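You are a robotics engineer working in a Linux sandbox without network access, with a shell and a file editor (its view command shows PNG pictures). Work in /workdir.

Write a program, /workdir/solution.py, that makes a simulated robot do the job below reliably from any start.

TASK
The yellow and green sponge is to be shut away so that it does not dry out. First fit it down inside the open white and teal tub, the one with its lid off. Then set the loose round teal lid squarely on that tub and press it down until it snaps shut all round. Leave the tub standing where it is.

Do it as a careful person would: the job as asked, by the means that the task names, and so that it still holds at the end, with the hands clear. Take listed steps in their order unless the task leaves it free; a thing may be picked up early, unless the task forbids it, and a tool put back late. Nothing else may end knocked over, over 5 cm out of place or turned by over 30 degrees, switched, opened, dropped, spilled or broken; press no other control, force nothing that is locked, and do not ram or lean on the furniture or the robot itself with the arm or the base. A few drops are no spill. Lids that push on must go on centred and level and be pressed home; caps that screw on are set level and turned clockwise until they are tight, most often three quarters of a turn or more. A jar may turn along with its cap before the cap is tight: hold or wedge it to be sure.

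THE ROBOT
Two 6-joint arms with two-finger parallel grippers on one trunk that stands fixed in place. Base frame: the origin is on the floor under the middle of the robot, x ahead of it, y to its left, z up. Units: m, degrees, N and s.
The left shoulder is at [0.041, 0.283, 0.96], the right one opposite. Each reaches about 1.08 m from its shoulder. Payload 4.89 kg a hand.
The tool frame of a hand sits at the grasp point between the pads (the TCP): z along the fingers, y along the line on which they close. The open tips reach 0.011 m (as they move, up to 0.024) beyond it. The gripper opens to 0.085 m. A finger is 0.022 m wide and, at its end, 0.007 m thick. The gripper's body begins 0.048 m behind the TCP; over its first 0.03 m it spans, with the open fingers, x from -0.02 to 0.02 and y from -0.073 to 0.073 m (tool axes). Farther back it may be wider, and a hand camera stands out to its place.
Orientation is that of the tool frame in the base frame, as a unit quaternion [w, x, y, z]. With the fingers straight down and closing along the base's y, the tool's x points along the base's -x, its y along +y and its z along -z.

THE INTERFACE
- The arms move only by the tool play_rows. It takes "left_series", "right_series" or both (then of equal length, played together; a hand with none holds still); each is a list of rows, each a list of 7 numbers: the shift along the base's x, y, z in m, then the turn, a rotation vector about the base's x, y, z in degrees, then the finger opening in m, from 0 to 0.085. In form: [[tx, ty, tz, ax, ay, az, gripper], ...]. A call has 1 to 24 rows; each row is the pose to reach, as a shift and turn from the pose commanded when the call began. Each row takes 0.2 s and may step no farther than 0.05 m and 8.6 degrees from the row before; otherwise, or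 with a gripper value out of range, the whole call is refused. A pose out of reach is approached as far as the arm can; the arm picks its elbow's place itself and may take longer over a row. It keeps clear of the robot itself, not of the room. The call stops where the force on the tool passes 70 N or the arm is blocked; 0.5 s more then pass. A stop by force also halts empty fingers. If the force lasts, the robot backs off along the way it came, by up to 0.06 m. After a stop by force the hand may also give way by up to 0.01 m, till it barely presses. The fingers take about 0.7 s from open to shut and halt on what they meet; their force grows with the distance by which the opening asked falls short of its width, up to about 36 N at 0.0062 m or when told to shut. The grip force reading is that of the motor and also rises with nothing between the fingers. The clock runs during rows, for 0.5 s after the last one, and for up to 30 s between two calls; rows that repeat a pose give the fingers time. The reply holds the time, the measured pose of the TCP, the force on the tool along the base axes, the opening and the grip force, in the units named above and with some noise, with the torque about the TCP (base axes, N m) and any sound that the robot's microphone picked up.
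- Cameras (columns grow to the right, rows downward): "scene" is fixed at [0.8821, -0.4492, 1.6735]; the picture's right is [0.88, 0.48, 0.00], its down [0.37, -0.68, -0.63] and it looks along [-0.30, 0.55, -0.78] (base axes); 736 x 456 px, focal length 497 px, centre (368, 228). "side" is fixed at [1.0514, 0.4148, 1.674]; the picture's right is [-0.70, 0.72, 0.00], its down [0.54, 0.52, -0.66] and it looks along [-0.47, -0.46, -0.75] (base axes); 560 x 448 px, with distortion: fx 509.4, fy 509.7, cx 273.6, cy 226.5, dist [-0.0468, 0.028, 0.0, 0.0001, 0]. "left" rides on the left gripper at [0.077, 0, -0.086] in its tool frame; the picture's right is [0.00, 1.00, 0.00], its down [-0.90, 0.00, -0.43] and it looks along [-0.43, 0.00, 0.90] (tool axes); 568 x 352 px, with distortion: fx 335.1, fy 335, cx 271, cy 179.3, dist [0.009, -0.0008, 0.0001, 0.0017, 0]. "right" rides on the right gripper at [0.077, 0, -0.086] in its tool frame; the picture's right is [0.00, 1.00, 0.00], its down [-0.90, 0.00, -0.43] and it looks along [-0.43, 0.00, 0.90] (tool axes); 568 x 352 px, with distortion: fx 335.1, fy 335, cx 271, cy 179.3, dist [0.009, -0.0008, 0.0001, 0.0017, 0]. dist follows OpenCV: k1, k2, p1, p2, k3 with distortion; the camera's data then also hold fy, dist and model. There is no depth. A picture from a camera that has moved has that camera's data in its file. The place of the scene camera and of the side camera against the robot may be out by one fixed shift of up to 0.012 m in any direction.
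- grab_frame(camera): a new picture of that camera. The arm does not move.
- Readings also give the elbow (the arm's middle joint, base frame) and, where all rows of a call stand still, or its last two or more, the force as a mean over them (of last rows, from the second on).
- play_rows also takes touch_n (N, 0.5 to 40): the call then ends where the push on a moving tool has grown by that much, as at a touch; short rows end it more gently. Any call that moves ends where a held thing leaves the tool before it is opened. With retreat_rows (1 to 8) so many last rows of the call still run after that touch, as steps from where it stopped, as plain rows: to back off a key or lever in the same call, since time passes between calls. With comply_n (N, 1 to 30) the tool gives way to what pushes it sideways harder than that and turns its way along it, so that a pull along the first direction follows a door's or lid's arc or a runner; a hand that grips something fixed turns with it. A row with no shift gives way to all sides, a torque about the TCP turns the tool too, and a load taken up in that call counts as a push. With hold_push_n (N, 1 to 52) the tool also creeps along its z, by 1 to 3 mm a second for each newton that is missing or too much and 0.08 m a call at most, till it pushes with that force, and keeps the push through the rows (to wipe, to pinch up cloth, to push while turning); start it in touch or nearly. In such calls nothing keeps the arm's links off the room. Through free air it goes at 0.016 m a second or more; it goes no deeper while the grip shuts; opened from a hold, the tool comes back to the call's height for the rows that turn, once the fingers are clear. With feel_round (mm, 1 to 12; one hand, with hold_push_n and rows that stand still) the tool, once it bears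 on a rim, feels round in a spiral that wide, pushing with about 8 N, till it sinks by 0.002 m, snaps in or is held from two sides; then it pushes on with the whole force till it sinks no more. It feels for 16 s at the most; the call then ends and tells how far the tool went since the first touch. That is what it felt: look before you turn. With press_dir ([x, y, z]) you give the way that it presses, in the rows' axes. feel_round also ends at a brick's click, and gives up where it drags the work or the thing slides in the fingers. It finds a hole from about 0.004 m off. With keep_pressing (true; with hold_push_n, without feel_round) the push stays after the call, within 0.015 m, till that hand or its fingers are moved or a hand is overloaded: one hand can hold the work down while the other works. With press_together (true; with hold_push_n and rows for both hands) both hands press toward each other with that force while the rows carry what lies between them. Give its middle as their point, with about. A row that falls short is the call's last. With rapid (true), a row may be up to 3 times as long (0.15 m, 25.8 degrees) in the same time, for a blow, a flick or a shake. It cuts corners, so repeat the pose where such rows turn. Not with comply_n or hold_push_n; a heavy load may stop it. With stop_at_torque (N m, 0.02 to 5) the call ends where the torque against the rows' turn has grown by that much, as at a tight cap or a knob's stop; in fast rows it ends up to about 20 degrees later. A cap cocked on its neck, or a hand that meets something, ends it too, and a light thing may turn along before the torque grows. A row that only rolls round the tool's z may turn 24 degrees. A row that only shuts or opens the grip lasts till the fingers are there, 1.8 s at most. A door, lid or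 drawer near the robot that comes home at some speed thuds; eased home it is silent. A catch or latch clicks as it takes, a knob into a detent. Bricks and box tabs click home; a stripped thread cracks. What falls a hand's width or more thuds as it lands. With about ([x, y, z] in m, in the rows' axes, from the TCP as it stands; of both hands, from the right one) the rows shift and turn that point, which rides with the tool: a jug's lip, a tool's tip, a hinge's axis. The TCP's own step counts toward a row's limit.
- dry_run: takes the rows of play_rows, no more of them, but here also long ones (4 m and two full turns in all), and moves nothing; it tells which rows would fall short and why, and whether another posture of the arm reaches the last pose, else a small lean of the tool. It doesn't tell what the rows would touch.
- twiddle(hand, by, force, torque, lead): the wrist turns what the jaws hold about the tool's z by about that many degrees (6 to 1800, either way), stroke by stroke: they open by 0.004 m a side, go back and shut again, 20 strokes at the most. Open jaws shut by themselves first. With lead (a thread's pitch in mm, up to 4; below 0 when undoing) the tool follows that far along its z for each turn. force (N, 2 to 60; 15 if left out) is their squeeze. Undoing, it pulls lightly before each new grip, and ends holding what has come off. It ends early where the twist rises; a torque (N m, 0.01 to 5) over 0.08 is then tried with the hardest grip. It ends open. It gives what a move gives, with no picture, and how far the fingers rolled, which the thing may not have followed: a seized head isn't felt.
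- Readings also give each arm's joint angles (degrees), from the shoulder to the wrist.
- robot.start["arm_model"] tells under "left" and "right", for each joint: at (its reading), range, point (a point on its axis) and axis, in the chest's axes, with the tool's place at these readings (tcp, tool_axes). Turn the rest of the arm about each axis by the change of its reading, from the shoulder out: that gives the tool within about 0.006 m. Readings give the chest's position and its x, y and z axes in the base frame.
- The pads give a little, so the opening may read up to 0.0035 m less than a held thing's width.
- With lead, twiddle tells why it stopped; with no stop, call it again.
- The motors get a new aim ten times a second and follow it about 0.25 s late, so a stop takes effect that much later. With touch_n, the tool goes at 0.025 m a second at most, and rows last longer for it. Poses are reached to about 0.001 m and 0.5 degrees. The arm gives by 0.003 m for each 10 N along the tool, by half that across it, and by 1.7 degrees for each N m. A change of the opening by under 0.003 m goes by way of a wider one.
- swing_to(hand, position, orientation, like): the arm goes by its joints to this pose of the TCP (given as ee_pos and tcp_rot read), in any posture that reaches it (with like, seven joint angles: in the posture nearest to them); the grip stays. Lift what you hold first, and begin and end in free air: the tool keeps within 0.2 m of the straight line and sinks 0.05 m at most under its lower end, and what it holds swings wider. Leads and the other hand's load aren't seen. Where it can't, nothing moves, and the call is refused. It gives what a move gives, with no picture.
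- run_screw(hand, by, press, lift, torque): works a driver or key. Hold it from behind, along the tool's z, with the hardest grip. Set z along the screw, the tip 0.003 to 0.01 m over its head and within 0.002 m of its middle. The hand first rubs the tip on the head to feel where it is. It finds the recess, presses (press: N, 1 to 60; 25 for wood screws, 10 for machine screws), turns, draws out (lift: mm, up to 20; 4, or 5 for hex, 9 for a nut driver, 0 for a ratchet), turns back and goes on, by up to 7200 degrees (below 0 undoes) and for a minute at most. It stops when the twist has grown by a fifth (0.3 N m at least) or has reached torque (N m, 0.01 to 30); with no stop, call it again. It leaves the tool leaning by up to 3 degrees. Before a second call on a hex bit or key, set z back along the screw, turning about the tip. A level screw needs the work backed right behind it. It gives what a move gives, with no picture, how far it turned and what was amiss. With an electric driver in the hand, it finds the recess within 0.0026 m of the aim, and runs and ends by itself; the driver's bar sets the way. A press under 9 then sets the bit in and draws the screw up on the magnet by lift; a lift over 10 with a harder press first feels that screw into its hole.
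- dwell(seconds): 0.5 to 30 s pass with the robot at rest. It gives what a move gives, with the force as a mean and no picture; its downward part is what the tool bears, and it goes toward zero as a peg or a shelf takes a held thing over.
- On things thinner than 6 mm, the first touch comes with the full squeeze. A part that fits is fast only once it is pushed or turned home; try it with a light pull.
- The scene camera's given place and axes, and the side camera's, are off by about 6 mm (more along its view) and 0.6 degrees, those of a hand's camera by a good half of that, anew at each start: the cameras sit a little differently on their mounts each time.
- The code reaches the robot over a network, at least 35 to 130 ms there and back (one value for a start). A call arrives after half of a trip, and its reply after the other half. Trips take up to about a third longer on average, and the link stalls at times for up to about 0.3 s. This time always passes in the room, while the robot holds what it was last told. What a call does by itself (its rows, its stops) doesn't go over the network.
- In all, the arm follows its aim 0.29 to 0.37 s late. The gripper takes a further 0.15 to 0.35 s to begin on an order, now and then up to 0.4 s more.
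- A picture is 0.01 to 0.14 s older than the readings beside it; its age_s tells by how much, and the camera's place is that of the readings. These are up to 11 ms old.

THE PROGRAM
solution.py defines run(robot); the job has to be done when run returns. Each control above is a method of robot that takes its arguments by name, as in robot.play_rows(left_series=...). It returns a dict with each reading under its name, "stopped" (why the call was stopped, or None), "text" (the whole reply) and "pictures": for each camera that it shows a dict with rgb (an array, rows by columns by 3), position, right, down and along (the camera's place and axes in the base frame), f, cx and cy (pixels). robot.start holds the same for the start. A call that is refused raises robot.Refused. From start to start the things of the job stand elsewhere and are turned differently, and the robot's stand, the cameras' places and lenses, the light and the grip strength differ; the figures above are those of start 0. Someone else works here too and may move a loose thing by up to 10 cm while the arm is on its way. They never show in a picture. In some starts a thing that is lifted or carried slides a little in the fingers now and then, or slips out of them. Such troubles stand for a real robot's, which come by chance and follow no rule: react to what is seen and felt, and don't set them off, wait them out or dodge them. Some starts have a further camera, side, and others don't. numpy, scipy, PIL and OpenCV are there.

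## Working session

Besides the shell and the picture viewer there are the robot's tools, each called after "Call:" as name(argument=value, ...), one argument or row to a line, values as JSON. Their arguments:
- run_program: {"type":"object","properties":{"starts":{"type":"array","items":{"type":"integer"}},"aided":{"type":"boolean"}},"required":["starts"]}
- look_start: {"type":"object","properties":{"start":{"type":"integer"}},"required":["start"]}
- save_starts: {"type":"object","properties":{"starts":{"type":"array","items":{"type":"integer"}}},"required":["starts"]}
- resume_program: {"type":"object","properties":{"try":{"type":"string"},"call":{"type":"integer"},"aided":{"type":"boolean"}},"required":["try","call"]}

Start 0 reads:
time_s: 0.0
left_ee_pos: [0.515, 0.2213, 1.2191]
left_tcp_rot: [0.0, 0.0, 1.0, 0.0]
left_contact_force: [-0.3, 0.0, -1.1]
left_torque: [-0.03, 0.0, -0.01]
left_gripper_width: 0.0851
left_grip_force: 0.1
left_joint angles: [7.9, -0.9, 0.0, 79.7, 78.8, 90.0, 7.9]
left_elbow: [0.0551, 0.4112, 1.3844]
right_ee_pos: [0.4563, -0.1298, 1.2066]
right_tcp_rot: [0.001, 0.0, 1.0, 0.0]
right_contact_force: [-0.9, 0.6, 0.0]
right_torque: [0.0, 0.0, 0.01]
right_gripper_width: 0.0851
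right_grip_force: 0.0
right_joint angles: [20.4, -1.9, 0.0, 82.6, 80.7, 90.0, 20.4]
right_elbow: [0.0398, -0.4189, 1.3858]
chest position: [-0.0001, 0.0, 0.9601]
chest axes: [[1.0, 0.0, 0.0], [0.0, 1.0, 0.0], [0.0, 0.0, 1.0]]
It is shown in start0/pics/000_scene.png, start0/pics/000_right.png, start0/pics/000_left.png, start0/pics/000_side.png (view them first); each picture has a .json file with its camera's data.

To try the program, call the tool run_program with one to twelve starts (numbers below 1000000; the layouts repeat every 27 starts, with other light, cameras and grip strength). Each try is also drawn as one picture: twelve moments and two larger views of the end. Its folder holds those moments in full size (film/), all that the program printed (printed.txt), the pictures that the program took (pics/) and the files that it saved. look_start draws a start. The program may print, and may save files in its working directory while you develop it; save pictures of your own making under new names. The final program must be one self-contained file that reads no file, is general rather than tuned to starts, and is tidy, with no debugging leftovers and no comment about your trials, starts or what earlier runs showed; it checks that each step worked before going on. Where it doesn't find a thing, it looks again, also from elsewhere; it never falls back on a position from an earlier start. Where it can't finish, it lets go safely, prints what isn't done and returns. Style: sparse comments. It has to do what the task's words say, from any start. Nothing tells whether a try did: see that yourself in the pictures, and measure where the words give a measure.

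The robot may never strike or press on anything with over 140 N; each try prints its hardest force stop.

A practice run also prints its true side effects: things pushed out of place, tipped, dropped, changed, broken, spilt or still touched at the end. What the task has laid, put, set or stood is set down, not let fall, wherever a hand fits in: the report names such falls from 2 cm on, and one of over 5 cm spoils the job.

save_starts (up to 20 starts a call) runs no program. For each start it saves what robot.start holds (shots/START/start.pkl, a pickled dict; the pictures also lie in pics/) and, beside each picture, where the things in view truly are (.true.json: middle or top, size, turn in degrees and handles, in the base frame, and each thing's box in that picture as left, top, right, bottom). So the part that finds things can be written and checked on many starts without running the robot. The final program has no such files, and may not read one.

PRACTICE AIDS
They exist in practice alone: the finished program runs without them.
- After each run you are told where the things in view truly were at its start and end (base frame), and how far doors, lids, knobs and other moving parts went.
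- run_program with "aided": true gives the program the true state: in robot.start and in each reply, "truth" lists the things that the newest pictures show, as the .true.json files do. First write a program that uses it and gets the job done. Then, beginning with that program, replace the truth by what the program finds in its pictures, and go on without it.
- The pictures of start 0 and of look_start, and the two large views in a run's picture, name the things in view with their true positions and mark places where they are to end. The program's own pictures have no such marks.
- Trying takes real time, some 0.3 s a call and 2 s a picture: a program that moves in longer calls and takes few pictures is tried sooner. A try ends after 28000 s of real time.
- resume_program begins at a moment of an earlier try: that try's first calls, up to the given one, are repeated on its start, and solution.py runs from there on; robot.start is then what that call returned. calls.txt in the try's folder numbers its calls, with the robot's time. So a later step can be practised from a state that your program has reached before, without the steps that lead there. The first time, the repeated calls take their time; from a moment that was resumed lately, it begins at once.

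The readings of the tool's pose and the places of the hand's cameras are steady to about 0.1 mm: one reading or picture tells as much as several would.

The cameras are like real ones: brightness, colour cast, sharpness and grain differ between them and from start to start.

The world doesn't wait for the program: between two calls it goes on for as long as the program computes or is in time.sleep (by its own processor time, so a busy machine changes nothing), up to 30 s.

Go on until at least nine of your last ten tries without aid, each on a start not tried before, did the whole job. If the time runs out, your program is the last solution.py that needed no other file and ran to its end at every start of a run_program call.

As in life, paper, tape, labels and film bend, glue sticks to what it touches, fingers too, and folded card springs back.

```bash
cd /workdir; ls -laR . | head -60; cat start0/pics/*.json; nproc; free -g; python3 -c "import cv2, scipy, numpy; print(cv2.__version__, scipy.__version__, numpy.__version__)"
```

```text
.:
total 16
drwxr-xr-x  4 agent agent 4096 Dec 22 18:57 .
drwxr-xr-x 22 root  root  4096 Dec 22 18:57 ..
drwxr-xr-x  2 agent agent 4096 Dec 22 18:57 pics
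drwxr-xr-x  3 agent agent 4096 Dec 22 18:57 start0

./pics:
total 8
drwxr-xr-x 2 agent agent 4096 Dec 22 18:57 .
drwxr-xr-x 4 agent agent 4096 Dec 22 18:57 ..

./start0:
total 12
drwxr-xr-x 3 agent agent 4096 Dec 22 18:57 .
drwxr-xr-x 4 agent agent 4096 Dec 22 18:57 ..
drwxr-xr-x 2 agent agent 4096 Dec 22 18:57 pics

./start0/pics:
total 1176
drwxr-xr-x 2 agent agent   4096 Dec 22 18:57 .
drwxr-xr-x 3 agent agent   4096 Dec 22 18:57 ..
-rw-r--r-- 1 agent agent    270 Jan  1  1970 000_left.json
-rw-r--r-- 1 agent agent 224580 Jan  1  1970 000_left.png
-rw-r--r-- 1 agent agent    271 Jan  1  1970 000_right.json
-rw-r--r-- 1 agent agent 213463 Jan  1  1970 000_right.png
-rw-r--r-- 1 agent agent    197 Jan  1  1970 000_scene.json
-rw-r--r-- 1 agent agent 424756 Jan  1  1970 000_scene.png
-rw-r--r-- 1 agent agent    269 Jan  1  1970 000_side.json
-rw-r--r-- 1 agent agent 309164 Jan  1  1970 000_side.png
{"position": [0.4385, 0.2208, 1.3054], "right": [-0.0003, 1.0, -0.0001], "down": [0.9026, 0.0003, 0.4307], "along": [0.4307, 0.0, -0.9026], "f": 335.1, "cx": 271.0, "cy": 179.3, "fy": 335.0, "dist": [0.009, -0.0008, 0.0001, 0.0017, 0], "model": "radial", "age_s": 0.037}{"position": [0.379, -0.1299, 1.292], "right": [-0.0007, 1.0, 0.0003], "down": [0.9021, 0.0005, 0.4314], "along": [0.4314, 0.0005, -0.9021], "f": 335.1, "cx": 271.0, "cy": 179.3, "fy": 335.0, "dist": [0.009, -0.0008, 0.0001, 0.0017, 0], "model": "radial", "age_s": 0.025}{"position": [0.8821, -0.4492, 1.6735], "right": [0.8771, 0.4803, 0.0], "down": [0.3736, -0.6824, -0.6283], "along": [-0.3017, 0.5511, -0.778], "f": 497.2, "cx": 368.0, "cy": 228.0, "age_s": 0.098}{"position": [1.0514, 0.4148, 1.674], "right": [-0.6974, 0.7167, 0.0], "down": [0.5378, 0.5233, -0.661], "along": [-0.4737, -0.461, -0.7504], "f": 509.4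, "cx": 273.6, "cy": 226.5, "fy": 509.7, "dist": [-0.0468, 0.028, 0.0, 0.0001, 0], "model": "radial", "age_s": 0.038}2
               total        used        free      shared  buff/cache   available
Mem:               3           0           3           0           0           3
Swap:              0           0           0
4.12.0 1.16.1 2.3.5
```

View /workdir/start0/pics/000_scene.png

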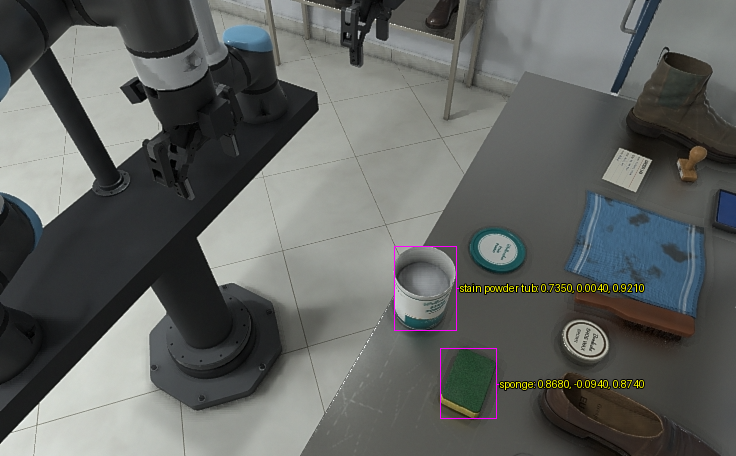

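View /workdir/start0/pics/000_right.png

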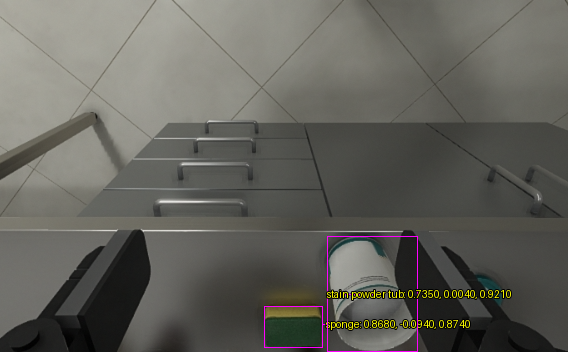

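View /workdir/start0/pics/000_left.png

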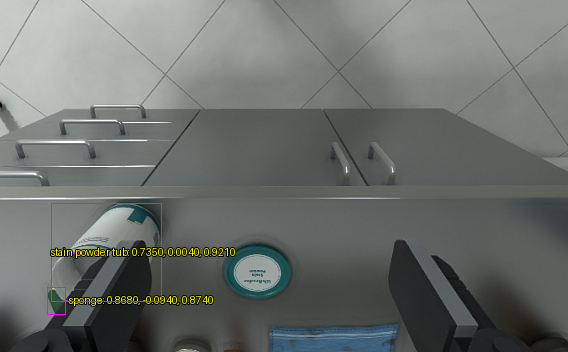

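View /workdir/start0/pics/000_side.png

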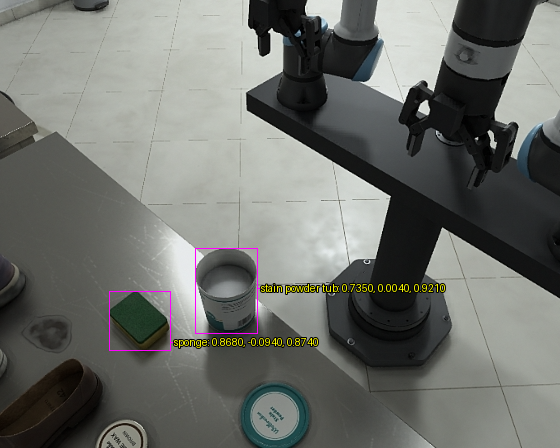

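Call:
save_starts(
  starts=[0,1,2,3,4,5,6,7,8,9,10,11,12,13,14,15,16,17,18,19],
)

```text
shots/0: start.pkl, pics/000_scene.true.json, pics/000_right.true.json, pics/000_left.true.json, pics/000_side.true.json
shots/1: start.pkl, pics/000_scene.true.json, pics/000_right.true.json, pics/000_left.true.json, pics/000_side.true.json
shots/2: start.pkl, pics/000_scene.true.json, pics/000_right.true.json, pics/000_left.true.json, pics/000_side.true.json
shots/3: start.pkl, pics/000_scene.true.json, pics/000_right.true.json, pics/000_left.true.json, pics/000_side.true.json
shots/4: start.pkl, pics/000_scene.true.json, pics/000_right.true.json, pics/000_left.true.json, pics/000_side.true.json
shots/5: start.pkl, pics/000_scene.true.json, pics/000_right.true.json, pics/000_left.true.json, pics/000_side.true.json
shots/6: start.pkl, pics/000_scene.true.json, pics/000_right.true.json, pics/000_left.true.json, pics/000_side.true.json
shots/7: start.pkl, pics/000_scene.true.json, pics/000_right.true.json, pics/000_left.true.json, pics/000_side.true.json
shots/8: start.pkl, pics/000_scene.true.json, pics/000_right.true.json, pics/000_left.true.json, pics/000_side.true.json
shots/9: start.pkl, pics/000_scene.true.json, pics/000_right.true.json, pics/000_left.true.json, pics/000_side.true.json
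shots/10: start.pkl, pics/000_scene.true.json, pics/000_right.true.json, pics/000_left.true.json, pics/000_side.true.json
shots/11: start.pkl, pics/000_scene.true.json, pics/000_right.true.json, pics/000_left.true.json, pics/000_side.true.json
shots/12: start.pkl, pics/000_scene.true.json, pics/000_right.true.json, pics/000_left.true.json, pics/000_side.true.json
shots/13: start.pkl, pics/000_scene.true.json, pics/000_right.true.json, pics/000_left.true.json, pics/000_side.true.json
shots/14: start.pkl, pics/000_scene.true.json, pics/000_right.true.json, pics/000_left.true.json, pics/000_side.true.json
shots/15: start.pkl, pics/000_scene.true.json, pics/000_right.true.json, pics/000_left.true.json, pics/000_side.true.json
shots/16: start.pkl, pics/000_scene.true.json, pics/000_right.true.json, pics/000_left.true.json, pics/000_side.true.json
shots/17: start.pkl, pics/000_scene.true.json, pics/000_right.true.json, pics/000_left.true.json, pics/000_side.true.json
shots/18: start.pkl, pics/000_scene.true.json, pics/000_right.true.json, pics/000_left.true.json, pics/000_side.true.json
shots/19: start.pkl, pics/000_scene.true.json, pics/000_right.true.json, pics/000_left.true.json, pics/000_side.true.json
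```

Call:
save_starts(
  starts=[20,21,22,23,24,25,26,27,28,29,30,31,32,33,34,35,36,37,38,39],
)

```text
shots/20: start.pkl, pics/000_scene.true.json, pics/000_right.true.json, pics/000_left.true.json, pics/000_side.true.json
shots/21: start.pkl, pics/000_scene.true.json, pics/000_right.true.json, pics/000_left.true.json, pics/000_side.true.json
shots/22: start.pkl, pics/000_scene.true.json, pics/000_right.true.json, pics/000_left.true.json, pics/000_side.true.json
shots/23: start.pkl, pics/000_scene.true.json, pics/000_right.true.json, pics/000_left.true.json, pics/000_side.true.json
shots/24: start.pkl, pics/000_scene.true.json, pics/000_right.true.json, pics/000_left.true.json, pics/000_side.true.json
shots/25: start.pkl, pics/000_scene.true.json, pics/000_right.true.json, pics/000_left.true.json, pics/000_side.true.json
shots/26: start.pkl, pics/000_scene.true.json, pics/000_right.true.json, pics/000_left.true.json, pics/000_side.true.json
shots/27: start.pkl, pics/000_scene.true.json, pics/000_right.true.json, pics/000_left.true.json, pics/000_side.true.json
shots/28: start.pkl, pics/000_scene.true.json, pics/000_right.true.json, pics/000_left.true.json, pics/000_side.true.json
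shots/29: start.pkl, pics/000_scene.true.json, pics/000_right.true.json, pics/000_left.true.json, pics/000_side.true.json
shots/30: start.pkl, pics/000_scene.true.json, pics/000_right.true.json, pics/000_left.true.json, pics/000_side.true.json
shots/31: start.pkl, pics/000_scene.true.json, pics/000_right.true.json, pics/000_left.true.json, pics/000_side.true.json
shots/32: start.pkl, pics/000_scene.true.json, pics/000_right.true.json, pics/000_left.true.json, pics/000_side.true.json
shots/33: start.pkl, pics/000_scene.true.json, pics/000_right.true.json, pics/000_left.true.json, pics/000_side.true.json
shots/34: start.pkl, pics/000_scene.true.json, pics/000_right.true.json, pics/000_left.true.json, pics/000_side.true.json
shots/35: start.pkl, pics/000_scene.true.json, pics/000_right.true.json, pics/000_left.true.json, pics/000_side.true.json
shots/36: start.pkl, pics/000_scene.true.json, pics/000_right.true.json, pics/000_left.true.json, pics/000_side.true.json
shots/37: start.pkl, pics/000_scene.true.json, pics/000_right.true.json, pics/000_left.true.json, pics/000_side.true.json
shots/38: start.pkl, pics/000_scene.true.json, pics/000_right.true.json, pics/000_left.true.json, pics/000_side.true.json
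shots/39: start.pkl, pics/000_scene.true.json, pics/000_right.true.json, pics/000_left.true.json, pics/000_side.true.json
```

```bash
cd /workdir; ls shots/0 shots/0/pics; cat shots/0/pics/000_scene.true.json; echo; cat shots/0/pics/000_left.true.json; echo; python3 -c "
import pickle, numpy as np
d=pickle.load(open('shots/0/start.pkl','rb'))
for k,v in d.items():
    if k=='pictures':
        for c,p in v.items(): print(c,{a:(b if a!='rgb' else (b.shape,b.dtype)) for a,b in p.items()})
    else: print(k,repr(v))
"
```

```text
shots/0:
pics
start.pkl

shots/0/pics:
000_left.json
000_left.png
000_left.true.json
000_right.json
000_right.png
000_right.true.json
000_scene.json
000_scene.png
000_scene.true.json
000_side.json
000_side.png
000_side.true.json
{"time_s": 0.0, "things": [{"name": "sponge", "centre": [0.868, -0.094, 0.874], "corners": [[0.899, -0.138, 0.875], [0.897, -0.048, 0.887], [0.837, -0.05, 0.861], [0.839, -0.14, 0.861]], "top_z": 0.89, "box": [440, 348, 496, 418]}, {"name": "stain powder tub", "centre": [0.735, 0.004, 0.921], "size": [0.104, 0.104, 0.125], "yaw": 56.0, "tilt": 0, "foot_top_z": [0.858, 0.983], "box": [394, 246, 456, 330]}]}
{"time_s": 0.0, "things": [{"name": "sponge", "centre": [0.868, -0.094, 0.874], "corners": [[0.899, -0.138, 0.875], [0.897, -0.048, 0.887], [0.837, -0.05, 0.861], [0.839, -0.14, 0.861]], "top_z": 0.89, "box": [47, 287, 65, 314]}, {"name": "stain powder tub", "centre": [0.735, 0.004, 0.921], "size": [0.104, 0.104, 0.125], "yaw": 56.0, "tilt": 0, "foot_top_z": [0.858, 0.983], "box": [51, 203, 161, 301]}]}
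stopped None
text 'time_s: 0.0\nleft_ee_pos: [0.515, 0.2213, 1.2191]\nleft_tcp_rot: [0.0, 0.0, 1.0, 0.0]\nleft_contact_force: [-0.3, 0.0, -1.1]\nleft_torque: [-0.03, 0.0, -0.01]\nleft_gripper_width: 0.0851\nleft_grip_force: 0.1\nleft_joint angles: [7.9, -0.9, 0.0, 79.7, 78.8, 90.0, 7.9]\nleft_elbow: [0.0551, 0.4112, 1.3844]\nright_ee_pos: [0.4563, -0.1298, 1.2066]\nright_tcp_rot: [0.001, 0.0, 1.0, 0.0]\nright_contact_force: [-0.9, 0.6, 0.0]\nright_torque: [0.0, 0.0, 0.01]\nright_gripper_width: 0.0851\nright_grip_force: 0.0\nright_joint angles: [20.4, -1.9, 0.0, 82.6, 80.7, 90.0, 20.4]\nright_elbow: [0.0398, -0.4189, 1.3858]\nchest position: [-0.0001, 0.0, 0.9601]\nchest axes: [[1.0, 0.0, 0.0], [0.0, 1.0, 0.0], [0.0, 0.0, 1.0]]'
time_s 0.0
left_ee_pos [0.515, 0.2213, 1.2191]
left_tcp_rot [0.0, 0.0, 1.0, 0.0]
left_contact_force [-0.3, 0.0, -1.1]
left_torque [-0.03, 0.0, -0.01]
left_gripper_width 0.0851
left_grip_force 0.1
left_joint angles [7.9, -0.9, 0.0, 79.7, 78.8, 90.0, 7.9]
left_elbow [0.0551, 0.4112, 1.3844]
right_ee_pos [0.4563, -0.1298, 1.2066]
right_tcp_rot [0.001, 0.0, 1.0, 0.0]
right_contact_force [-0.9, 0.6, 0.0]
right_torque [0.0, 0.0, 0.01]
right_gripper_width 0.0851
right_grip_force 0.0
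right_joint angles [20.4, -1.9, 0.0, 82.6, 80.7, 90.0, 20.4]
right_elbow [0.0398, -0.4189, 1.3858]
chest position [-0.0001, 0.0, 0.9601]
chest axes [[1.0, 0.0, 0.0], [0.0, 1.0, 0.0], [0.0, 0.0, 1.0]]
scene {'position': array([ 0.8821, -0.4492,  1.6735]), 'right': array([0.8771, 0.4803, 0.    ]), 'down': array([ 0.3736, -0.6824, -0.6283]), 'along': array([-0.3017,  0.5511, -0.778 ]), 'f': 497.2, 'cx': 368.0, 'cy': 228.0, 'age_s': 0.098, 'rgb': ((456, 736, 3), dtype('uint8'))}
right {'position': array([ 0.379 , -0.1299,  1.292 ]), 'right': array([-7.e-04,  1.e+00,  3.e-04]), 'down': array([9.021e-01, 5.000e-04, 4.314e-01]), 'along': array([ 4.314e-01,  5.000e-04, -9.021e-01]), 'f': 335.1, 'cx': 271.0, 'cy': 179.3, 'fy': 335.0, 'dist': array([ 0.009 , -0.0008,  0.0001,  0.0017,  0.    ]), 'model': 'radial', 'age_s': 0.025, 'rgb': ((352, 568, 3), dtype('uint8'))}
left {'position': array([0.4385, 0.2208, 1.3054]), 'right': array([-3.e-04,  1.e+00, -1.e-04]), 'down': array([9.026e-01, 3.000e-04, 4.307e-01]), 'along': array([ 0.4307,  0.    , -0.9026]), 'f': 335.1, 'cx': 271.0, 'cy': 179.3, 'fy': 335.0, 'dist': array([ 0.009 , -0.0008,  0.0001,  0.0017,  0.    ]), 'model': 'radial', 'age_s': 0.037, 'rgb': ((352, 568, 3), dtype('uint8'))}
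side {'position': array([1.0514, 0.4148, 1.674 ]), 'right': array([-0.6974,  0.7167,  0.    ]), 'down': array([ 0.5378,  0.5233, -0.661 ]), 'along': array([-0.4737, -0.461 , -0.7504]), 'f': 509.4, 'cx': 273.6, 'cy': 226.5, 'fy': 509.7, 'dist': array([-0.0468,  0.028 ,  0.    ,  0.0001,  0.    ]), 'model': 'radial', 'age_s': 0.038, 'rgb': ((448, 560, 3), dtype('uint8'))}
arm_model {'left': {'at': [7.93, -0.88, 0.0, 79.68, 78.81, 90.0, 7.93], 'range': [[-170.0, 170.0], [-95.0, 112.0], [0.0, 0.0], [2.0, 164.0], [-66.0, 273.0], [-170.0, 170.0], [-175.0, 175.0]], 'point': [[0.06, 0.42, 0.0], [0.041, 0.2833, 0.0], [0.041, 0.2833, 0.0], [0.0526, 0.414, 0.425], [0.4335, 0.3609, 0.501], [0.4159, 0.2351, 0.501], [0.515, 0.2213, 0.401]], 'axis': [[0.0, 0.0, -1.0], [0.138, 0.9904, 0.0], [0.0, 0.0, 0.0], [0.138, 0.9904, 0.0], [-0.138, -0.9904, 0.0], [0.9904, -0.138, 0.0001], [-0.0001, 0.0001, 1.0]], 'slides': [False, False, False, False, False, False, False], 'tcp': [0.515, 0.2213, 0.259], 'tool_axes': [[-1.0, 0.0, -0.0001], [0.0, 1.0, -0.0001], [0.0001, -0.0001, -1.0]]}, 'right': {'at': [20.38, -1.95, 0.0, 82.59, 80.7, 90.01, 20.38], 'range': [[-170.0, 170.0], [-95.0, 112.0], [0.0, 0.0], [2.0, 164.0], [-66.0, 273.0], [-170.0, 170.0], [-175.0, 175.0]], 'point': [[0.06, -0.42, 0.0], [0.0119, -0.2906, 0.0], [0.0119, -0.2906, 0.0], [0.044, -0.4185, 0.4248], [0.4066, -0.2837, 0.4885], [0.3623, -0.1647, 0.4885], [0.4562, -0.1298, 0.3886]], 'axis': [[0.0, 0.0, 1.0], [-0.3483, 0.9374, 0.0], [0.0, 0.0, 0.0], [-0.3483, 0.9374, 0.0], [0.3483, -0.9374, 0.0], [-0.9374, -0.3483, -0.0011], [0.0011, 0.0002, -1.0]], 'slides': [False, False, False, False, False, False, False], 'tcp': [0.4563, -0.1298, 0.2466], 'tool_axes': [[-1.0, -0.0001, -0.0011], [-0.0001, 1.0, 0.0002], [0.0011, 0.0002, -1.0]]}}
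```

```bash
cd /workdir; python3 -c "
import pickle, json, numpy as np, cv2
np.set_printoptions(precision=3,suppress=True)
for s in range(40):
    d=pickle.load(open(f'shots/{s}/start.pkl','rb'))
    t=json.load(open(f'shots/{s}/pics/000_scene.true.json'))
    print(s, list(d['pictures']), d['pictures']['scene']['position'], d['pictures']['scene']['rgb'].shape, d['left_ee_pos'], d['right_ee_pos'], d['chest position'])
    for th in t['things']:
        if 'corners' in th:
            c=np.array(th['corners']); print('    ',th['name'],th['centre'],np.linalg.norm(c[1,:2]-c[0,:2]).round(3),np.linalg.norm(c[2,:2]-c[1,:2]).round(3),th['top_z'], np.degrees(np.arctan2(*(c[1]-c[0])[1::-1])).round())
        else: print('    ',th)
ims=[]
for k in range(3):
    rows=[]
    for r in range(3):
        row=[]
        for c in range(3):
            s=k*9+r*3+c
            d=pickle.load(open(f'shots/{s}/start.pkl','rb'))
            im=cv2.resize(d['pictures']['scene']['rgb'][...,::-1],(660,410),interpolation=cv2.INTER_AREA).copy()
            cv2.putText(im,str(s),(10,30),0,1,(0,0,255),2)
            row.append(im)
        rows.append(np.hstack(row))
    cv2.imwrite(f'pics/m{k}.png',np.vstack(rows))
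"
```

```text
0 ['scene', 'right', 'left', 'side'] [ 0.882 -0.449  1.673] (456, 736, 3) [0.515, 0.2213, 1.2191] [0.4563, -0.1298, 1.2066] [-0.0001, 0.0, 0.9601]
     sponge [0.868, -0.094, 0.874] 0.09 0.06 0.89 91.0
     {'name': 'stain powder tub', 'centre': [0.735, 0.004, 0.921], 'size': [0.104, 0.104, 0.125], 'yaw': 56.0, 'tilt': 0, 'foot_top_z': [0.858, 0.983], 'box': [394, 246, 456, 330]}
1 ['scene', 'right', 'left', 'side'] [ 1.315 -0.019  1.658] (456, 736, 3) [0.3727, 0.1087, 1.2427] [0.4486, -0.1542, 1.2214] [-0.0, -0.0001, 0.96]
     sponge [0.896, -0.232, 0.874] 0.06 0.09 0.89 143.0
     {'name': 'stain powder tub', 'centre': [0.863, -0.033, 0.921], 'size': [0.104, 0.104, 0.125], 'yaw': -112.0, 'tilt': 0, 'foot_top_z': [0.858, 0.983], 'box': [318, 343, 390, 445]}
2 ['scene', 'right', 'left', 'side'] [1.189 0.547 1.586] (456, 736, 3) [0.4305, 0.1992, 1.2372] [0.4473, -0.1584, 1.2276] [-0.0001, 0.0001, 0.9598]
     sponge [0.963, -0.112, 0.874] 0.06 0.09 0.89 134.0
     {'name': 'stain powder tub', 'centre': [0.928, 0.112, 0.921], 'size': [0.104, 0.104, 0.125], 'yaw': -8.0, 'tilt': 0, 'foot_top_z': [0.858, 0.983], 'box': [256, 330, 334, 440]}
3 ['scene', 'right', 'left', 'side'] [0.928 0.696 1.968] (456, 736, 3) [0.5138, 0.2241, 1.2203] [0.4416, -0.1722, 1.2437] [-0.0, -0.0001, 0.9601]
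     sponge [0.821, -0.33, 0.874] 0.09 0.061 0.89 143.0
     {'name': 'stain powder tub', 'centre': [0.894, -0.056, 0.921], 'size': [0.104, 0.104, 0.125], 'yaw': -81.0, 'tilt': 0, 'foot_top_z': [0.858, 0.983], 'box': [231, 239, 288, 314]}
4 ['scene', 'right', 'left', 'side'] [ 1.186 -0.439  1.66 ] (456, 736, 3) [0.3543, 0.1587, 1.2943] [0.5074, -0.2384, 1.2195] [-0.0, 0.0, 0.9599]
     sponge [0.924, -0.208, 0.874] 0.089 0.06 0.89 130.0
     {'name': 'stain powder tub', 'centre': [0.87, -0.04, 0.921], 'size': [0.104, 0.104, 0.125], 'yaw': 2.0, 'tilt': 0, 'foot_top_z': [0.858, 0.983], 'box': [394, 273, 444, 342]}
5 ['scene', 'right', 'left', 'side'] [1.105 0.165 1.725] (456, 736, 3) [0.3551, 0.1569, 1.2786] [0.4357, -0.187, 1.2652] [0.0, 0.0001, 0.9601]
     sponge [0.763, -0.29, 0.874] 0.09 0.06 0.89 105.0
     {'name': 'stain powder tub', 'centre': [0.82, 0.023, 0.921], 'size': [0.104, 0.104, 0.125], 'yaw': 57.0, 'tilt': 0, 'foot_top_z': [0.858, 0.983], 'box': [323, 320, 387, 402]}
6 ['scene', 'right', 'left', 'side'] [ 1.043 -0.513  1.626] (456, 736, 3) [0.4547, 0.1352, 1.2343] [0.3439, -0.1796, 1.2862] [0.0001, 0.0, 0.96]
     sponge [0.813, -0.227, 0.874] 0.089 0.059 0.89 103.0
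     {'name': 'stain powder tub', 'centre': [0.886, -0.095, 0.921], 'size': [0.104, 0.104, 0.125], 'yaw': -107.0, 'tilt': 0, 'foot_top_z': [0.858, 0.983], 'box': [439, 301, 508, 389]}
7 ['scene', 'right', 'left', 'side'] [1.086 0.518 1.637] (456, 736, 3) [0.4129, 0.2338, 1.2696] [0.3625, -0.1382, 1.2672] [-0.0001, -0.0, 0.9601]
     sponge [0.909, -0.138, 0.874] 0.089 0.06 0.89 89.0
     {'name': 'stain powder tub', 'centre': [0.776, 0.083, 0.921], 'size': [0.104, 0.104, 0.125], 'yaw': -43.0, 'tilt': 0, 'foot_top_z': [0.858, 0.983], 'box': [298, 293, 359, 381]}
8 ['scene', 'right', 'left', 'side'] [ 0.862 -0.487  1.734] (456, 736, 3) [0.4324, 0.1954, 1.2317] [0.3654, -0.1308, 1.2903] [0.0, -0.0001, 0.9598]
     sponge [0.743, -0.255, 0.874] 0.089 0.059 0.89 110.0
     {'name': 'stain powder tub', 'centre': [0.895, -0.036, 0.921], 'size': [0.104, 0.104, 0.125], 'yaw': 144.0, 'tilt': 0, 'foot_top_z': [0.858, 0.983], 'box': [469, 265, 534, 338]}
9 ['scene', 'right', 'left', 'side'] [ 1.202 -0.42   1.604] (456, 736, 3) [0.3567, 0.1518, 1.2805] [0.3615, -0.1409, 1.2668] [-0.0001, -0.0001, 0.96]
     sponge [0.825, -0.27, 0.874] 0.089 0.059 0.89 96.0
     {'name': 'stain powder tub', 'centre': [0.895, 0.02, 0.921], 'size': [0.104, 0.104, 0.125], 'yaw': -117.0, 'tilt': 0, 'foot_top_z': [0.858, 0.983], 'box': [419, 271, 477, 350]}
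10 ['scene', 'right', 'left', 'side'] [ 0.825 -0.915  2.111] (456, 736, 3) [0.3622, 0.139, 1.3029] [0.4825, -0.2851, 1.2219] [0.0001, 0.0, 0.96]
     sponge [0.866, -0.474, 0.874] 0.089 0.059 0.89 160.0
     {'name': 'stain powder tub', 'centre': [0.945, -0.091, 0.921], 'size': [0.104, 0.104, 0.125], 'yaw': 27.0, 'tilt': 0, 'foot_top_z': [0.858, 0.983], 'box': [446, 217, 492, 275]}
11 ['scene', 'right', 'left', 'side'] [1.078 0.487 1.623] (456, 736, 3) [0.3544, 0.1584, 1.2799] [0.5106, -0.2315, 1.227] [-0.0001, 0.0001, 0.96]
     sponge [0.913, -0.165, 0.874] 0.06 0.09 0.89 94.0
     {'name': 'stain powder tub', 'centre': [0.841, 0.048, 0.921], 'size': [0.104, 0.104, 0.125], 'yaw': 100.0, 'tilt': 0, 'foot_top_z': [0.858, 0.983], 'box': [253, 283, 322, 378]}
12 ['scene', 'right', 'left', 'side'] [1.151 0.106 1.623] (456, 736, 3) [0.508, 0.2367, 1.2292] [0.3733, -0.1067, 1.2396] [-0.0, 0.0001, 0.96]
     sponge [0.712, -0.135, 0.874] 0.09 0.059 0.89 145.0
     {'name': 'stain powder tub', 'centre': [0.703, 0.108, 0.921], 'size': [0.104, 0.104, 0.125], 'yaw': -77.0, 'tilt': 0, 'foot_top_z': [0.858, 0.983], 'box': [370, 300, 447, 406]}
     {'name': 'lid', 'centre': [0.77, 0.25, 0.863], 'size': [0.112, 0.112, 0.01], 'yaw': -90.0, 'tilt': 0, 'foot_top_z': [0.858, 0.867], 'box': [463, 392, 543, 456]}
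13 ['scene', 'right', 'left', 'side'] [ 0.913 -0.365  1.7  ] (456, 736, 3) [0.3602, 0.1436, 1.2999] [0.3708, -0.1137, 1.284] [0.0001, -0.0002, 0.9599]
     sponge [0.727, -0.149, 0.874] 0.09 0.06 0.89 145.0
     {'name': 'stain powder tub', 'centre': [0.723, 0.055, 0.921], 'size': [0.104, 0.104, 0.125], 'yaw': 30.0, 'tilt': 0, 'foot_top_z': [0.858, 0.983], 'box': [404, 249, 457, 319]}
14 ['scene', 'right', 'left', 'side'] [ 1.218 -0.214  1.653] (456, 736, 3) [0.3425, 0.182, 1.295] [0.4396, -0.1773, 1.2425] [0.0002, 0.0, 0.96]
     sponge [0.847, -0.164, 0.874] 0.089 0.059 0.89 137.0
     {'name': 'stain powder tub', 'centre': [0.808, 0.068, 0.921], 'size': [0.104, 0.104, 0.125], 'yaw': 46.0, 'tilt': 0, 'foot_top_z': [0.858, 0.983], 'box': [387, 277, 440, 350]}
15 ['scene', 'right', 'left', 'side'] [1.107 0.352 1.557] (456, 736, 3) [0.3627, 0.1373, 1.2883] [0.4455, -0.1632, 1.23] [0.0003, 0.0001, 0.9601]
     sponge [0.697, -0.12, 0.874] 0.089 0.06 0.89 164.0
     {'name': 'stain powder tub', 'centre': [0.778, 0.031, 0.921], 'size': [0.104, 0.104, 0.125], 'yaw': 76.0, 'tilt': 0, 'foot_top_z': [0.858, 0.983], 'box': [267, 314, 342, 420]}
16 ['scene', 'right', 'left', 'side'] [0.918 0.47  1.733] (456, 736, 3) [0.361, 0.1419, 1.2862] [0.5223, -0.2036, 1.2039] [0.0001, 0.0, 0.96]
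     sponge [0.839, -0.155, 0.874] 0.089 0.06 0.89 130.0
     {'name': 'stain powder tub', 'centre': [0.847, 0.066, 0.921], 'size': [0.104, 0.104, 0.125], 'yaw': 68.0, 'tilt': 0, 'foot_top_z': [0.858, 0.983], 'box': [215, 306, 290, 397]}
17 ['scene', 'right', 'left', 'side'] [ 1.174 -0.53   1.62 ] (456, 736, 3) [0.4655, 0.0903, 1.2018] [0.4696, -0.306, 1.2051] [-0.0, 0.0, 0.9598]
     sponge [0.803, -0.368, 0.874] 0.061 0.09 0.89 107.0
     {'name': 'stain powder tub', 'centre': [0.768, -0.17, 0.921], 'size': [0.104, 0.104, 0.125], 'yaw': -141.0, 'tilt': 0, 'foot_top_z': [0.858, 0.983], 'box': [357, 240, 418, 326]}
18 ['scene', 'right', 'left', 'side'] [1.259 0.112 1.583] (456, 736, 3) [0.4148, 0.23, 1.2691] [0.3731, -0.1067, 1.2387] [-0.0001, 0.0001, 0.9599]
     sponge [0.706, -0.201, 0.874] 0.059 0.089 0.89 153.0
     {'name': 'stain powder tub', 'centre': [0.83, 0.093, 0.921], 'size': [0.104, 0.104, 0.125], 'yaw': 129.0, 'tilt': 0, 'foot_top_z': [0.858, 0.983], 'box': [371, 347, 451, 456]}
19 ['scene', 'right', 'left', 'side'] [0.867 0.554 1.65 ] (456, 736, 3) [0.5008, 0.2521, 1.2035] [0.3693, -0.1191, 1.2566] [0.0002, 0.0001, 0.96]
     sponge [0.796, -0.255, 0.874] 0.089 0.06 0.89 95.0
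     {'name': 'stain powder tub', 'centre': [0.786, 0.02, 0.921], 'size': [0.104, 0.104, 0.125], 'yaw': 87.0, 'tilt': 0, 'foot_top_z': [0.858, 0.983], 'box': [239, 261, 306, 350]}
20 ['scene', 'right', 'left', 'side'] [1.248 0.197 1.688] (456, 736, 3) [0.3682, 0.1225, 1.2826] [0.4335, -0.192, 1.2696] [0.0001, 0.0001, 0.9601]
     sponge [0.905, -0.262, 0.874] 0.089 0.06 0.89 89.0
     {'name': 'stain powder tub', 'centre': [0.889, -0.08, 0.921], 'size': [0.104, 0.104, 0.125], 'yaw': 50.0, 'tilt': 0, 'foot_top_z': [0.858, 0.983], 'box': [276, 333, 345, 428]}
21 ['scene', 'right', 'left', 'side'] [1.181 0.207 1.737] (456, 736, 3) [0.3616, 0.1405, 1.2683] [0.3646, -0.133, 1.2879] [0.0, -0.0001, 0.9599]
     sponge [0.846, -0.383, 0.874] 0.09 0.06 0.89 146.0
     {'name': 'stain powder tub', 'centre': [0.75, 0.03, 0.921], 'size': [0.104, 0.104, 0.125], 'yaw': 132.0, 'tilt': 0, 'foot_top_z': [0.858, 0.983], 'box': [370, 302, 429, 383]}
22 ['scene', 'right', 'left', 'side'] [ 1.145 -0.274  1.772] (456, 736, 3) [0.442, 0.1723, 1.2167] [0.5412, -0.2741, 1.216] [-0.0, -0.0, 0.9599]
     sponge [0.918, -0.225, 0.874] 0.089 0.06 0.89 162.0
     {'name': 'stain powder tub', 'centre': [0.879, -0.059, 0.921], 'size': [0.104, 0.104, 0.125], 'yaw': -55.0, 'tilt': 0, 'foot_top_z': [0.858, 0.983], 'box': [385, 277, 439, 344]}
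23 ['scene', 'right', 'left', 'side'] [1.218 0.301 1.554] (456, 736, 3) [0.368, 0.1234, 1.2619] [0.4389, -0.1794, 1.2505] [0.0001, 0.0001, 0.9602]
     sponge [0.731, -0.208, 0.874] 0.06 0.09 0.89 129.0
     {'name': 'stain powder tub', 'centre': [0.87, 0.009, 0.921], 'size': [0.104, 0.104, 0.125], 'yaw': -143.0, 'tilt': 0, 'foot_top_z': [0.858, 0.983], 'box': [258, 327, 334, 434]}
24 ['scene', 'right', 'left', 'side'] [ 1.139 -0.43   1.49 ] (456, 736, 3) [0.4357, 0.1874, 1.2331] [0.4455, -0.1634, 1.2252] [-0.0, -0.0001, 0.96]
     sponge [0.8, -0.111, 0.874] 0.059 0.089 0.89 136.0
     {'name': 'stain powder tub', 'centre': [0.79, 0.054, 0.921], 'size': [0.104, 0.104, 0.125], 'yaw': 136.0, 'tilt': 0, 'foot_top_z': [0.858, 0.983], 'box': [406, 245, 474, 340]}
25 ['scene', 'right', 'left', 'side'] [0.777 0.475 1.753] (456, 736, 3) [0.411, 0.2367, 1.2914] [0.4455, -0.1622, 1.2498] [-0.0, 0.0001, 0.96]
     sponge [0.769, -0.196, 0.874] 0.09 0.059 0.89 120.0
     {'name': 'stain powder tub', 'centre': [0.827, 0.066, 0.921], 'size': [0.104, 0.104, 0.125], 'yaw': -78.0, 'tilt': 0, 'foot_top_z': [0.858, 0.983], 'box': [212, 288, 282, 367]}
26 ['scene', 'right', 'left', 'side'] [1.156 0.385 1.638] (456, 736, 3) [0.37, 0.1172, 1.2481] [0.5072, -0.2383, 1.2341] [-0.0, 0.0001, 0.96]
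     sponge [0.832, -0.41, 0.874] 0.089 0.06 0.89 168.0
     {'name': 'stain powder tub', 'centre': [0.781, -0.026, 0.921], 'size': [0.104, 0.104, 0.125], 'yaw': -104.0, 'tilt': 0, 'foot_top_z': [0.858, 0.983], 'box': [301, 254, 366, 345]}
27 ['scene', 'right', 'left', 'side'] [0.948 0.509 1.617] (456, 736, 3) [0.4299, 0.2006, 1.2625] [0.5488, -0.259, 1.2003] [0.0001, 0.0001, 0.9601]
     sponge [0.868, -0.094, 0.874] 0.09 0.06 0.89 91.0
     {'name': 'stain powder tub', 'centre': [0.735, 0.004, 0.921], 'size': [0.104, 0.104, 0.125], 'yaw': 56.0, 'tilt': 0, 'foot_top_z': [0.858, 0.983], 'box': [261, 241, 328, 334]}
28 ['scene', 'right', 'left', 'side'] [ 1.27  -0.112  1.705] (456, 736, 3) [0.4456, 0.1622, 1.2247] [0.4367, -0.1854, 1.2319] [-0.0, -0.0002, 0.96]
     sponge [0.896, -0.232, 0.874] 0.06 0.09 0.89 143.0
     {'name': 'stain powder tub', 'centre': [0.863, -0.033, 0.921], 'size': [0.104, 0.104, 0.125], 'yaw': -112.0, 'tilt': 0, 'foot_top_z': [0.858, 0.983], 'box': [337, 282, 398, 365]}
29 ['scene', 'right', 'left', 'side'] [ 1.041 -0.916  1.751] (456, 736, 3) [0.4914, 0.2698, 1.2424] [0.3736, -0.1047, 1.2691] [-0.0001, -0.0001, 0.9601]
     sponge [0.963, -0.112, 0.874] 0.06 0.09 0.89 134.0
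     {'name': 'stain powder tub', 'centre': [0.928, 0.112, 0.921], 'size': [0.104, 0.104, 0.125], 'yaw': -8.0, 'tilt': 0, 'foot_top_z': [0.858, 0.983], 'box': [488, 234, 546, 311]}
30 ['scene', 'right', 'left', 'side'] [ 1.115 -0.557  1.643] (456, 736, 3) [0.522, 0.2046, 1.2104] [0.4753, -0.297, 1.2087] [-0.0, 0.0001, 0.9597]
     sponge [0.821, -0.33, 0.874] 0.09 0.061 0.89 143.0
     {'name': 'stain powder tub', 'centre': [0.894, -0.056, 0.921], 'size': [0.104, 0.104, 0.125], 'yaw': -81.0, 'tilt': 0, 'foot_top_z': [0.858, 0.983], 'box': [430, 244, 491, 322]}
31 ['scene', 'right', 'left', 'side'] [ 1.014 -0.396  1.794] (456, 736, 3) [0.4367, 0.184, 1.2391] [0.4096, -0.2393, 1.2846] [0.0001, -0.0001, 0.96]
     sponge [0.924, -0.208, 0.874] 0.089 0.06 0.89 130.0
     {'name': 'stain powder tub', 'centre': [0.87, -0.04, 0.921], 'size': [0.104, 0.104, 0.125], 'yaw': 2.0, 'tilt': 0, 'foot_top_z': [0.858, 0.983], 'box': [414, 271, 466, 332]}
32 ['scene', 'right', 'left', 'side'] [0.969 0.361 1.716] (456, 736, 3) [0.4178, 0.2243, 1.2759] [0.354, -0.1588, 1.2897] [0.0001, 0.0001, 0.9599]
     sponge [0.763, -0.29, 0.874] 0.09 0.059 0.89 105.0
     {'name': 'stain powder tub', 'centre': [0.82, 0.023, 0.921], 'size': [0.104, 0.104, 0.125], 'yaw': 57.0, 'tilt': 0, 'foot_top_z': [0.858, 0.983], 'box': [251, 317, 313, 393]}
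33 ['scene', 'right', 'left', 'side'] [0.968 0.34  1.753] (456, 736, 3) [0.3603, 0.1441, 1.271] [0.49, -0.2722, 1.2466] [0.0, -0.0001, 0.9601]
     sponge [0.813, -0.227, 0.874] 0.089 0.059 0.89 103.0
     {'name': 'stain powder tub', 'centre': [0.886, -0.095, 0.921], 'size': [0.104, 0.104, 0.125], 'yaw': -107.0, 'tilt': 0, 'foot_top_z': [0.858, 0.983], 'box': [213, 268, 276, 339]}
34 ['scene', 'right', 'left', 'side'] [ 1.121 -0.308  1.713] (456, 736, 3) [0.502, 0.2496, 1.1953] [0.3777, -0.0898, 1.2913] [-0.0002, 0.0001, 0.9599]
     sponge [0.909, -0.138, 0.874] 0.089 0.06 0.89 89.0
     {'name': 'stain powder tub', 'centre': [0.776, 0.083, 0.921], 'size': [0.104, 0.104, 0.125], 'yaw': -43.0, 'tilt': 0, 'foot_top_z': [0.858, 0.983], 'box': [390, 226, 443, 297]}
35 ['scene', 'right', 'left', 'side'] [0.878 0.491 1.711] (456, 736, 3) [0.3541, 0.1584, 1.2831] [0.3648, -0.1326, 1.2838] [0.0001, 0.0002, 0.96]
     sponge [0.743, -0.255, 0.874] 0.089 0.059 0.89 110.0
     {'name': 'stain powder tub', 'centre': [0.895, -0.036, 0.921], 'size': [0.104, 0.104, 0.125], 'yaw': 144.0, 'tilt': 0, 'foot_top_z': [0.858, 0.983], 'box': [178, 281, 248, 362]}
36 ['scene', 'right', 'left', 'side'] [0.769 0.545 1.694] (456, 736, 3) [0.366, 0.1284, 1.291] [0.3614, -0.141, 1.3005] [0.0, -0.0002, 0.9601]
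     sponge [0.825, -0.27, 0.874] 0.089 0.059 0.89 96.0
     {'name': 'stain powder tub', 'centre': [0.895, 0.02, 0.921], 'size': [0.104, 0.104, 0.125], 'yaw': -117.0, 'tilt': 0, 'foot_top_z': [0.858, 0.983], 'box': [196, 262, 261, 339]}
37 ['scene', 'right', 'left', 'side'] [ 0.864 -0.713  1.802] (456, 736, 3) [0.3669, 0.1263, 1.3038] [0.4223, -0.215, 1.2785] [-0.0, 0.0001, 0.9599]
     sponge [0.866, -0.474, 0.874] 0.089 0.059 0.89 160.0
     {'name': 'stain powder tub', 'centre': [0.945, -0.091, 0.921], 'size': [0.104, 0.104, 0.125], 'yaw': 27.0, 'tilt': 0, 'foot_top_z': [0.858, 0.983], 'box': [443, 221, 487, 275]}
38 ['scene', 'right', 'left', 'side'] [ 1.058 -0.46   1.667] (456, 736, 3) [0.4944, 0.2645, 1.221] [0.4582, -0.1219, 1.2239] [-0.0001, 0.0002, 0.96]
     sponge [0.913, -0.165, 0.874] 0.06 0.09 0.89 94.0
     {'name': 'stain powder tub', 'centre': [0.841, 0.048, 0.921], 'size': [0.104, 0.104, 0.125], 'yaw': 100.0, 'tilt': 0, 'foot_top_z': [0.858, 0.983], 'box': [415, 234, 470, 308]}
39 ['scene', 'right', 'left', 'side'] [1.161 0.167 1.613] (456, 736, 3) [0.5055, 0.2419, 1.2235] [0.4663, -0.0864, 1.174] [0.0001, 0.0002, 0.96]
     sponge [0.712, -0.135, 0.874] 0.09 0.059 0.89 145.0
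     {'name': 'stain powder tub', 'centre': [0.703, 0.108, 0.921], 'size': [0.104, 0.104, 0.125], 'yaw': -77.0, 'tilt': 0, 'foot_top_z': [0.858, 0.983], 'box': [366, 291, 443, 399]}
     {'name': 'lid', 'centre': [0.77, 0.25, 0.863], 'size': [0.112, 0.112, 0.01], 'yaw': -90.0, 'tilt': 0, 'foot_top_z': [0.858, 0.867], 'box': [453, 394, 535, 456]}
```

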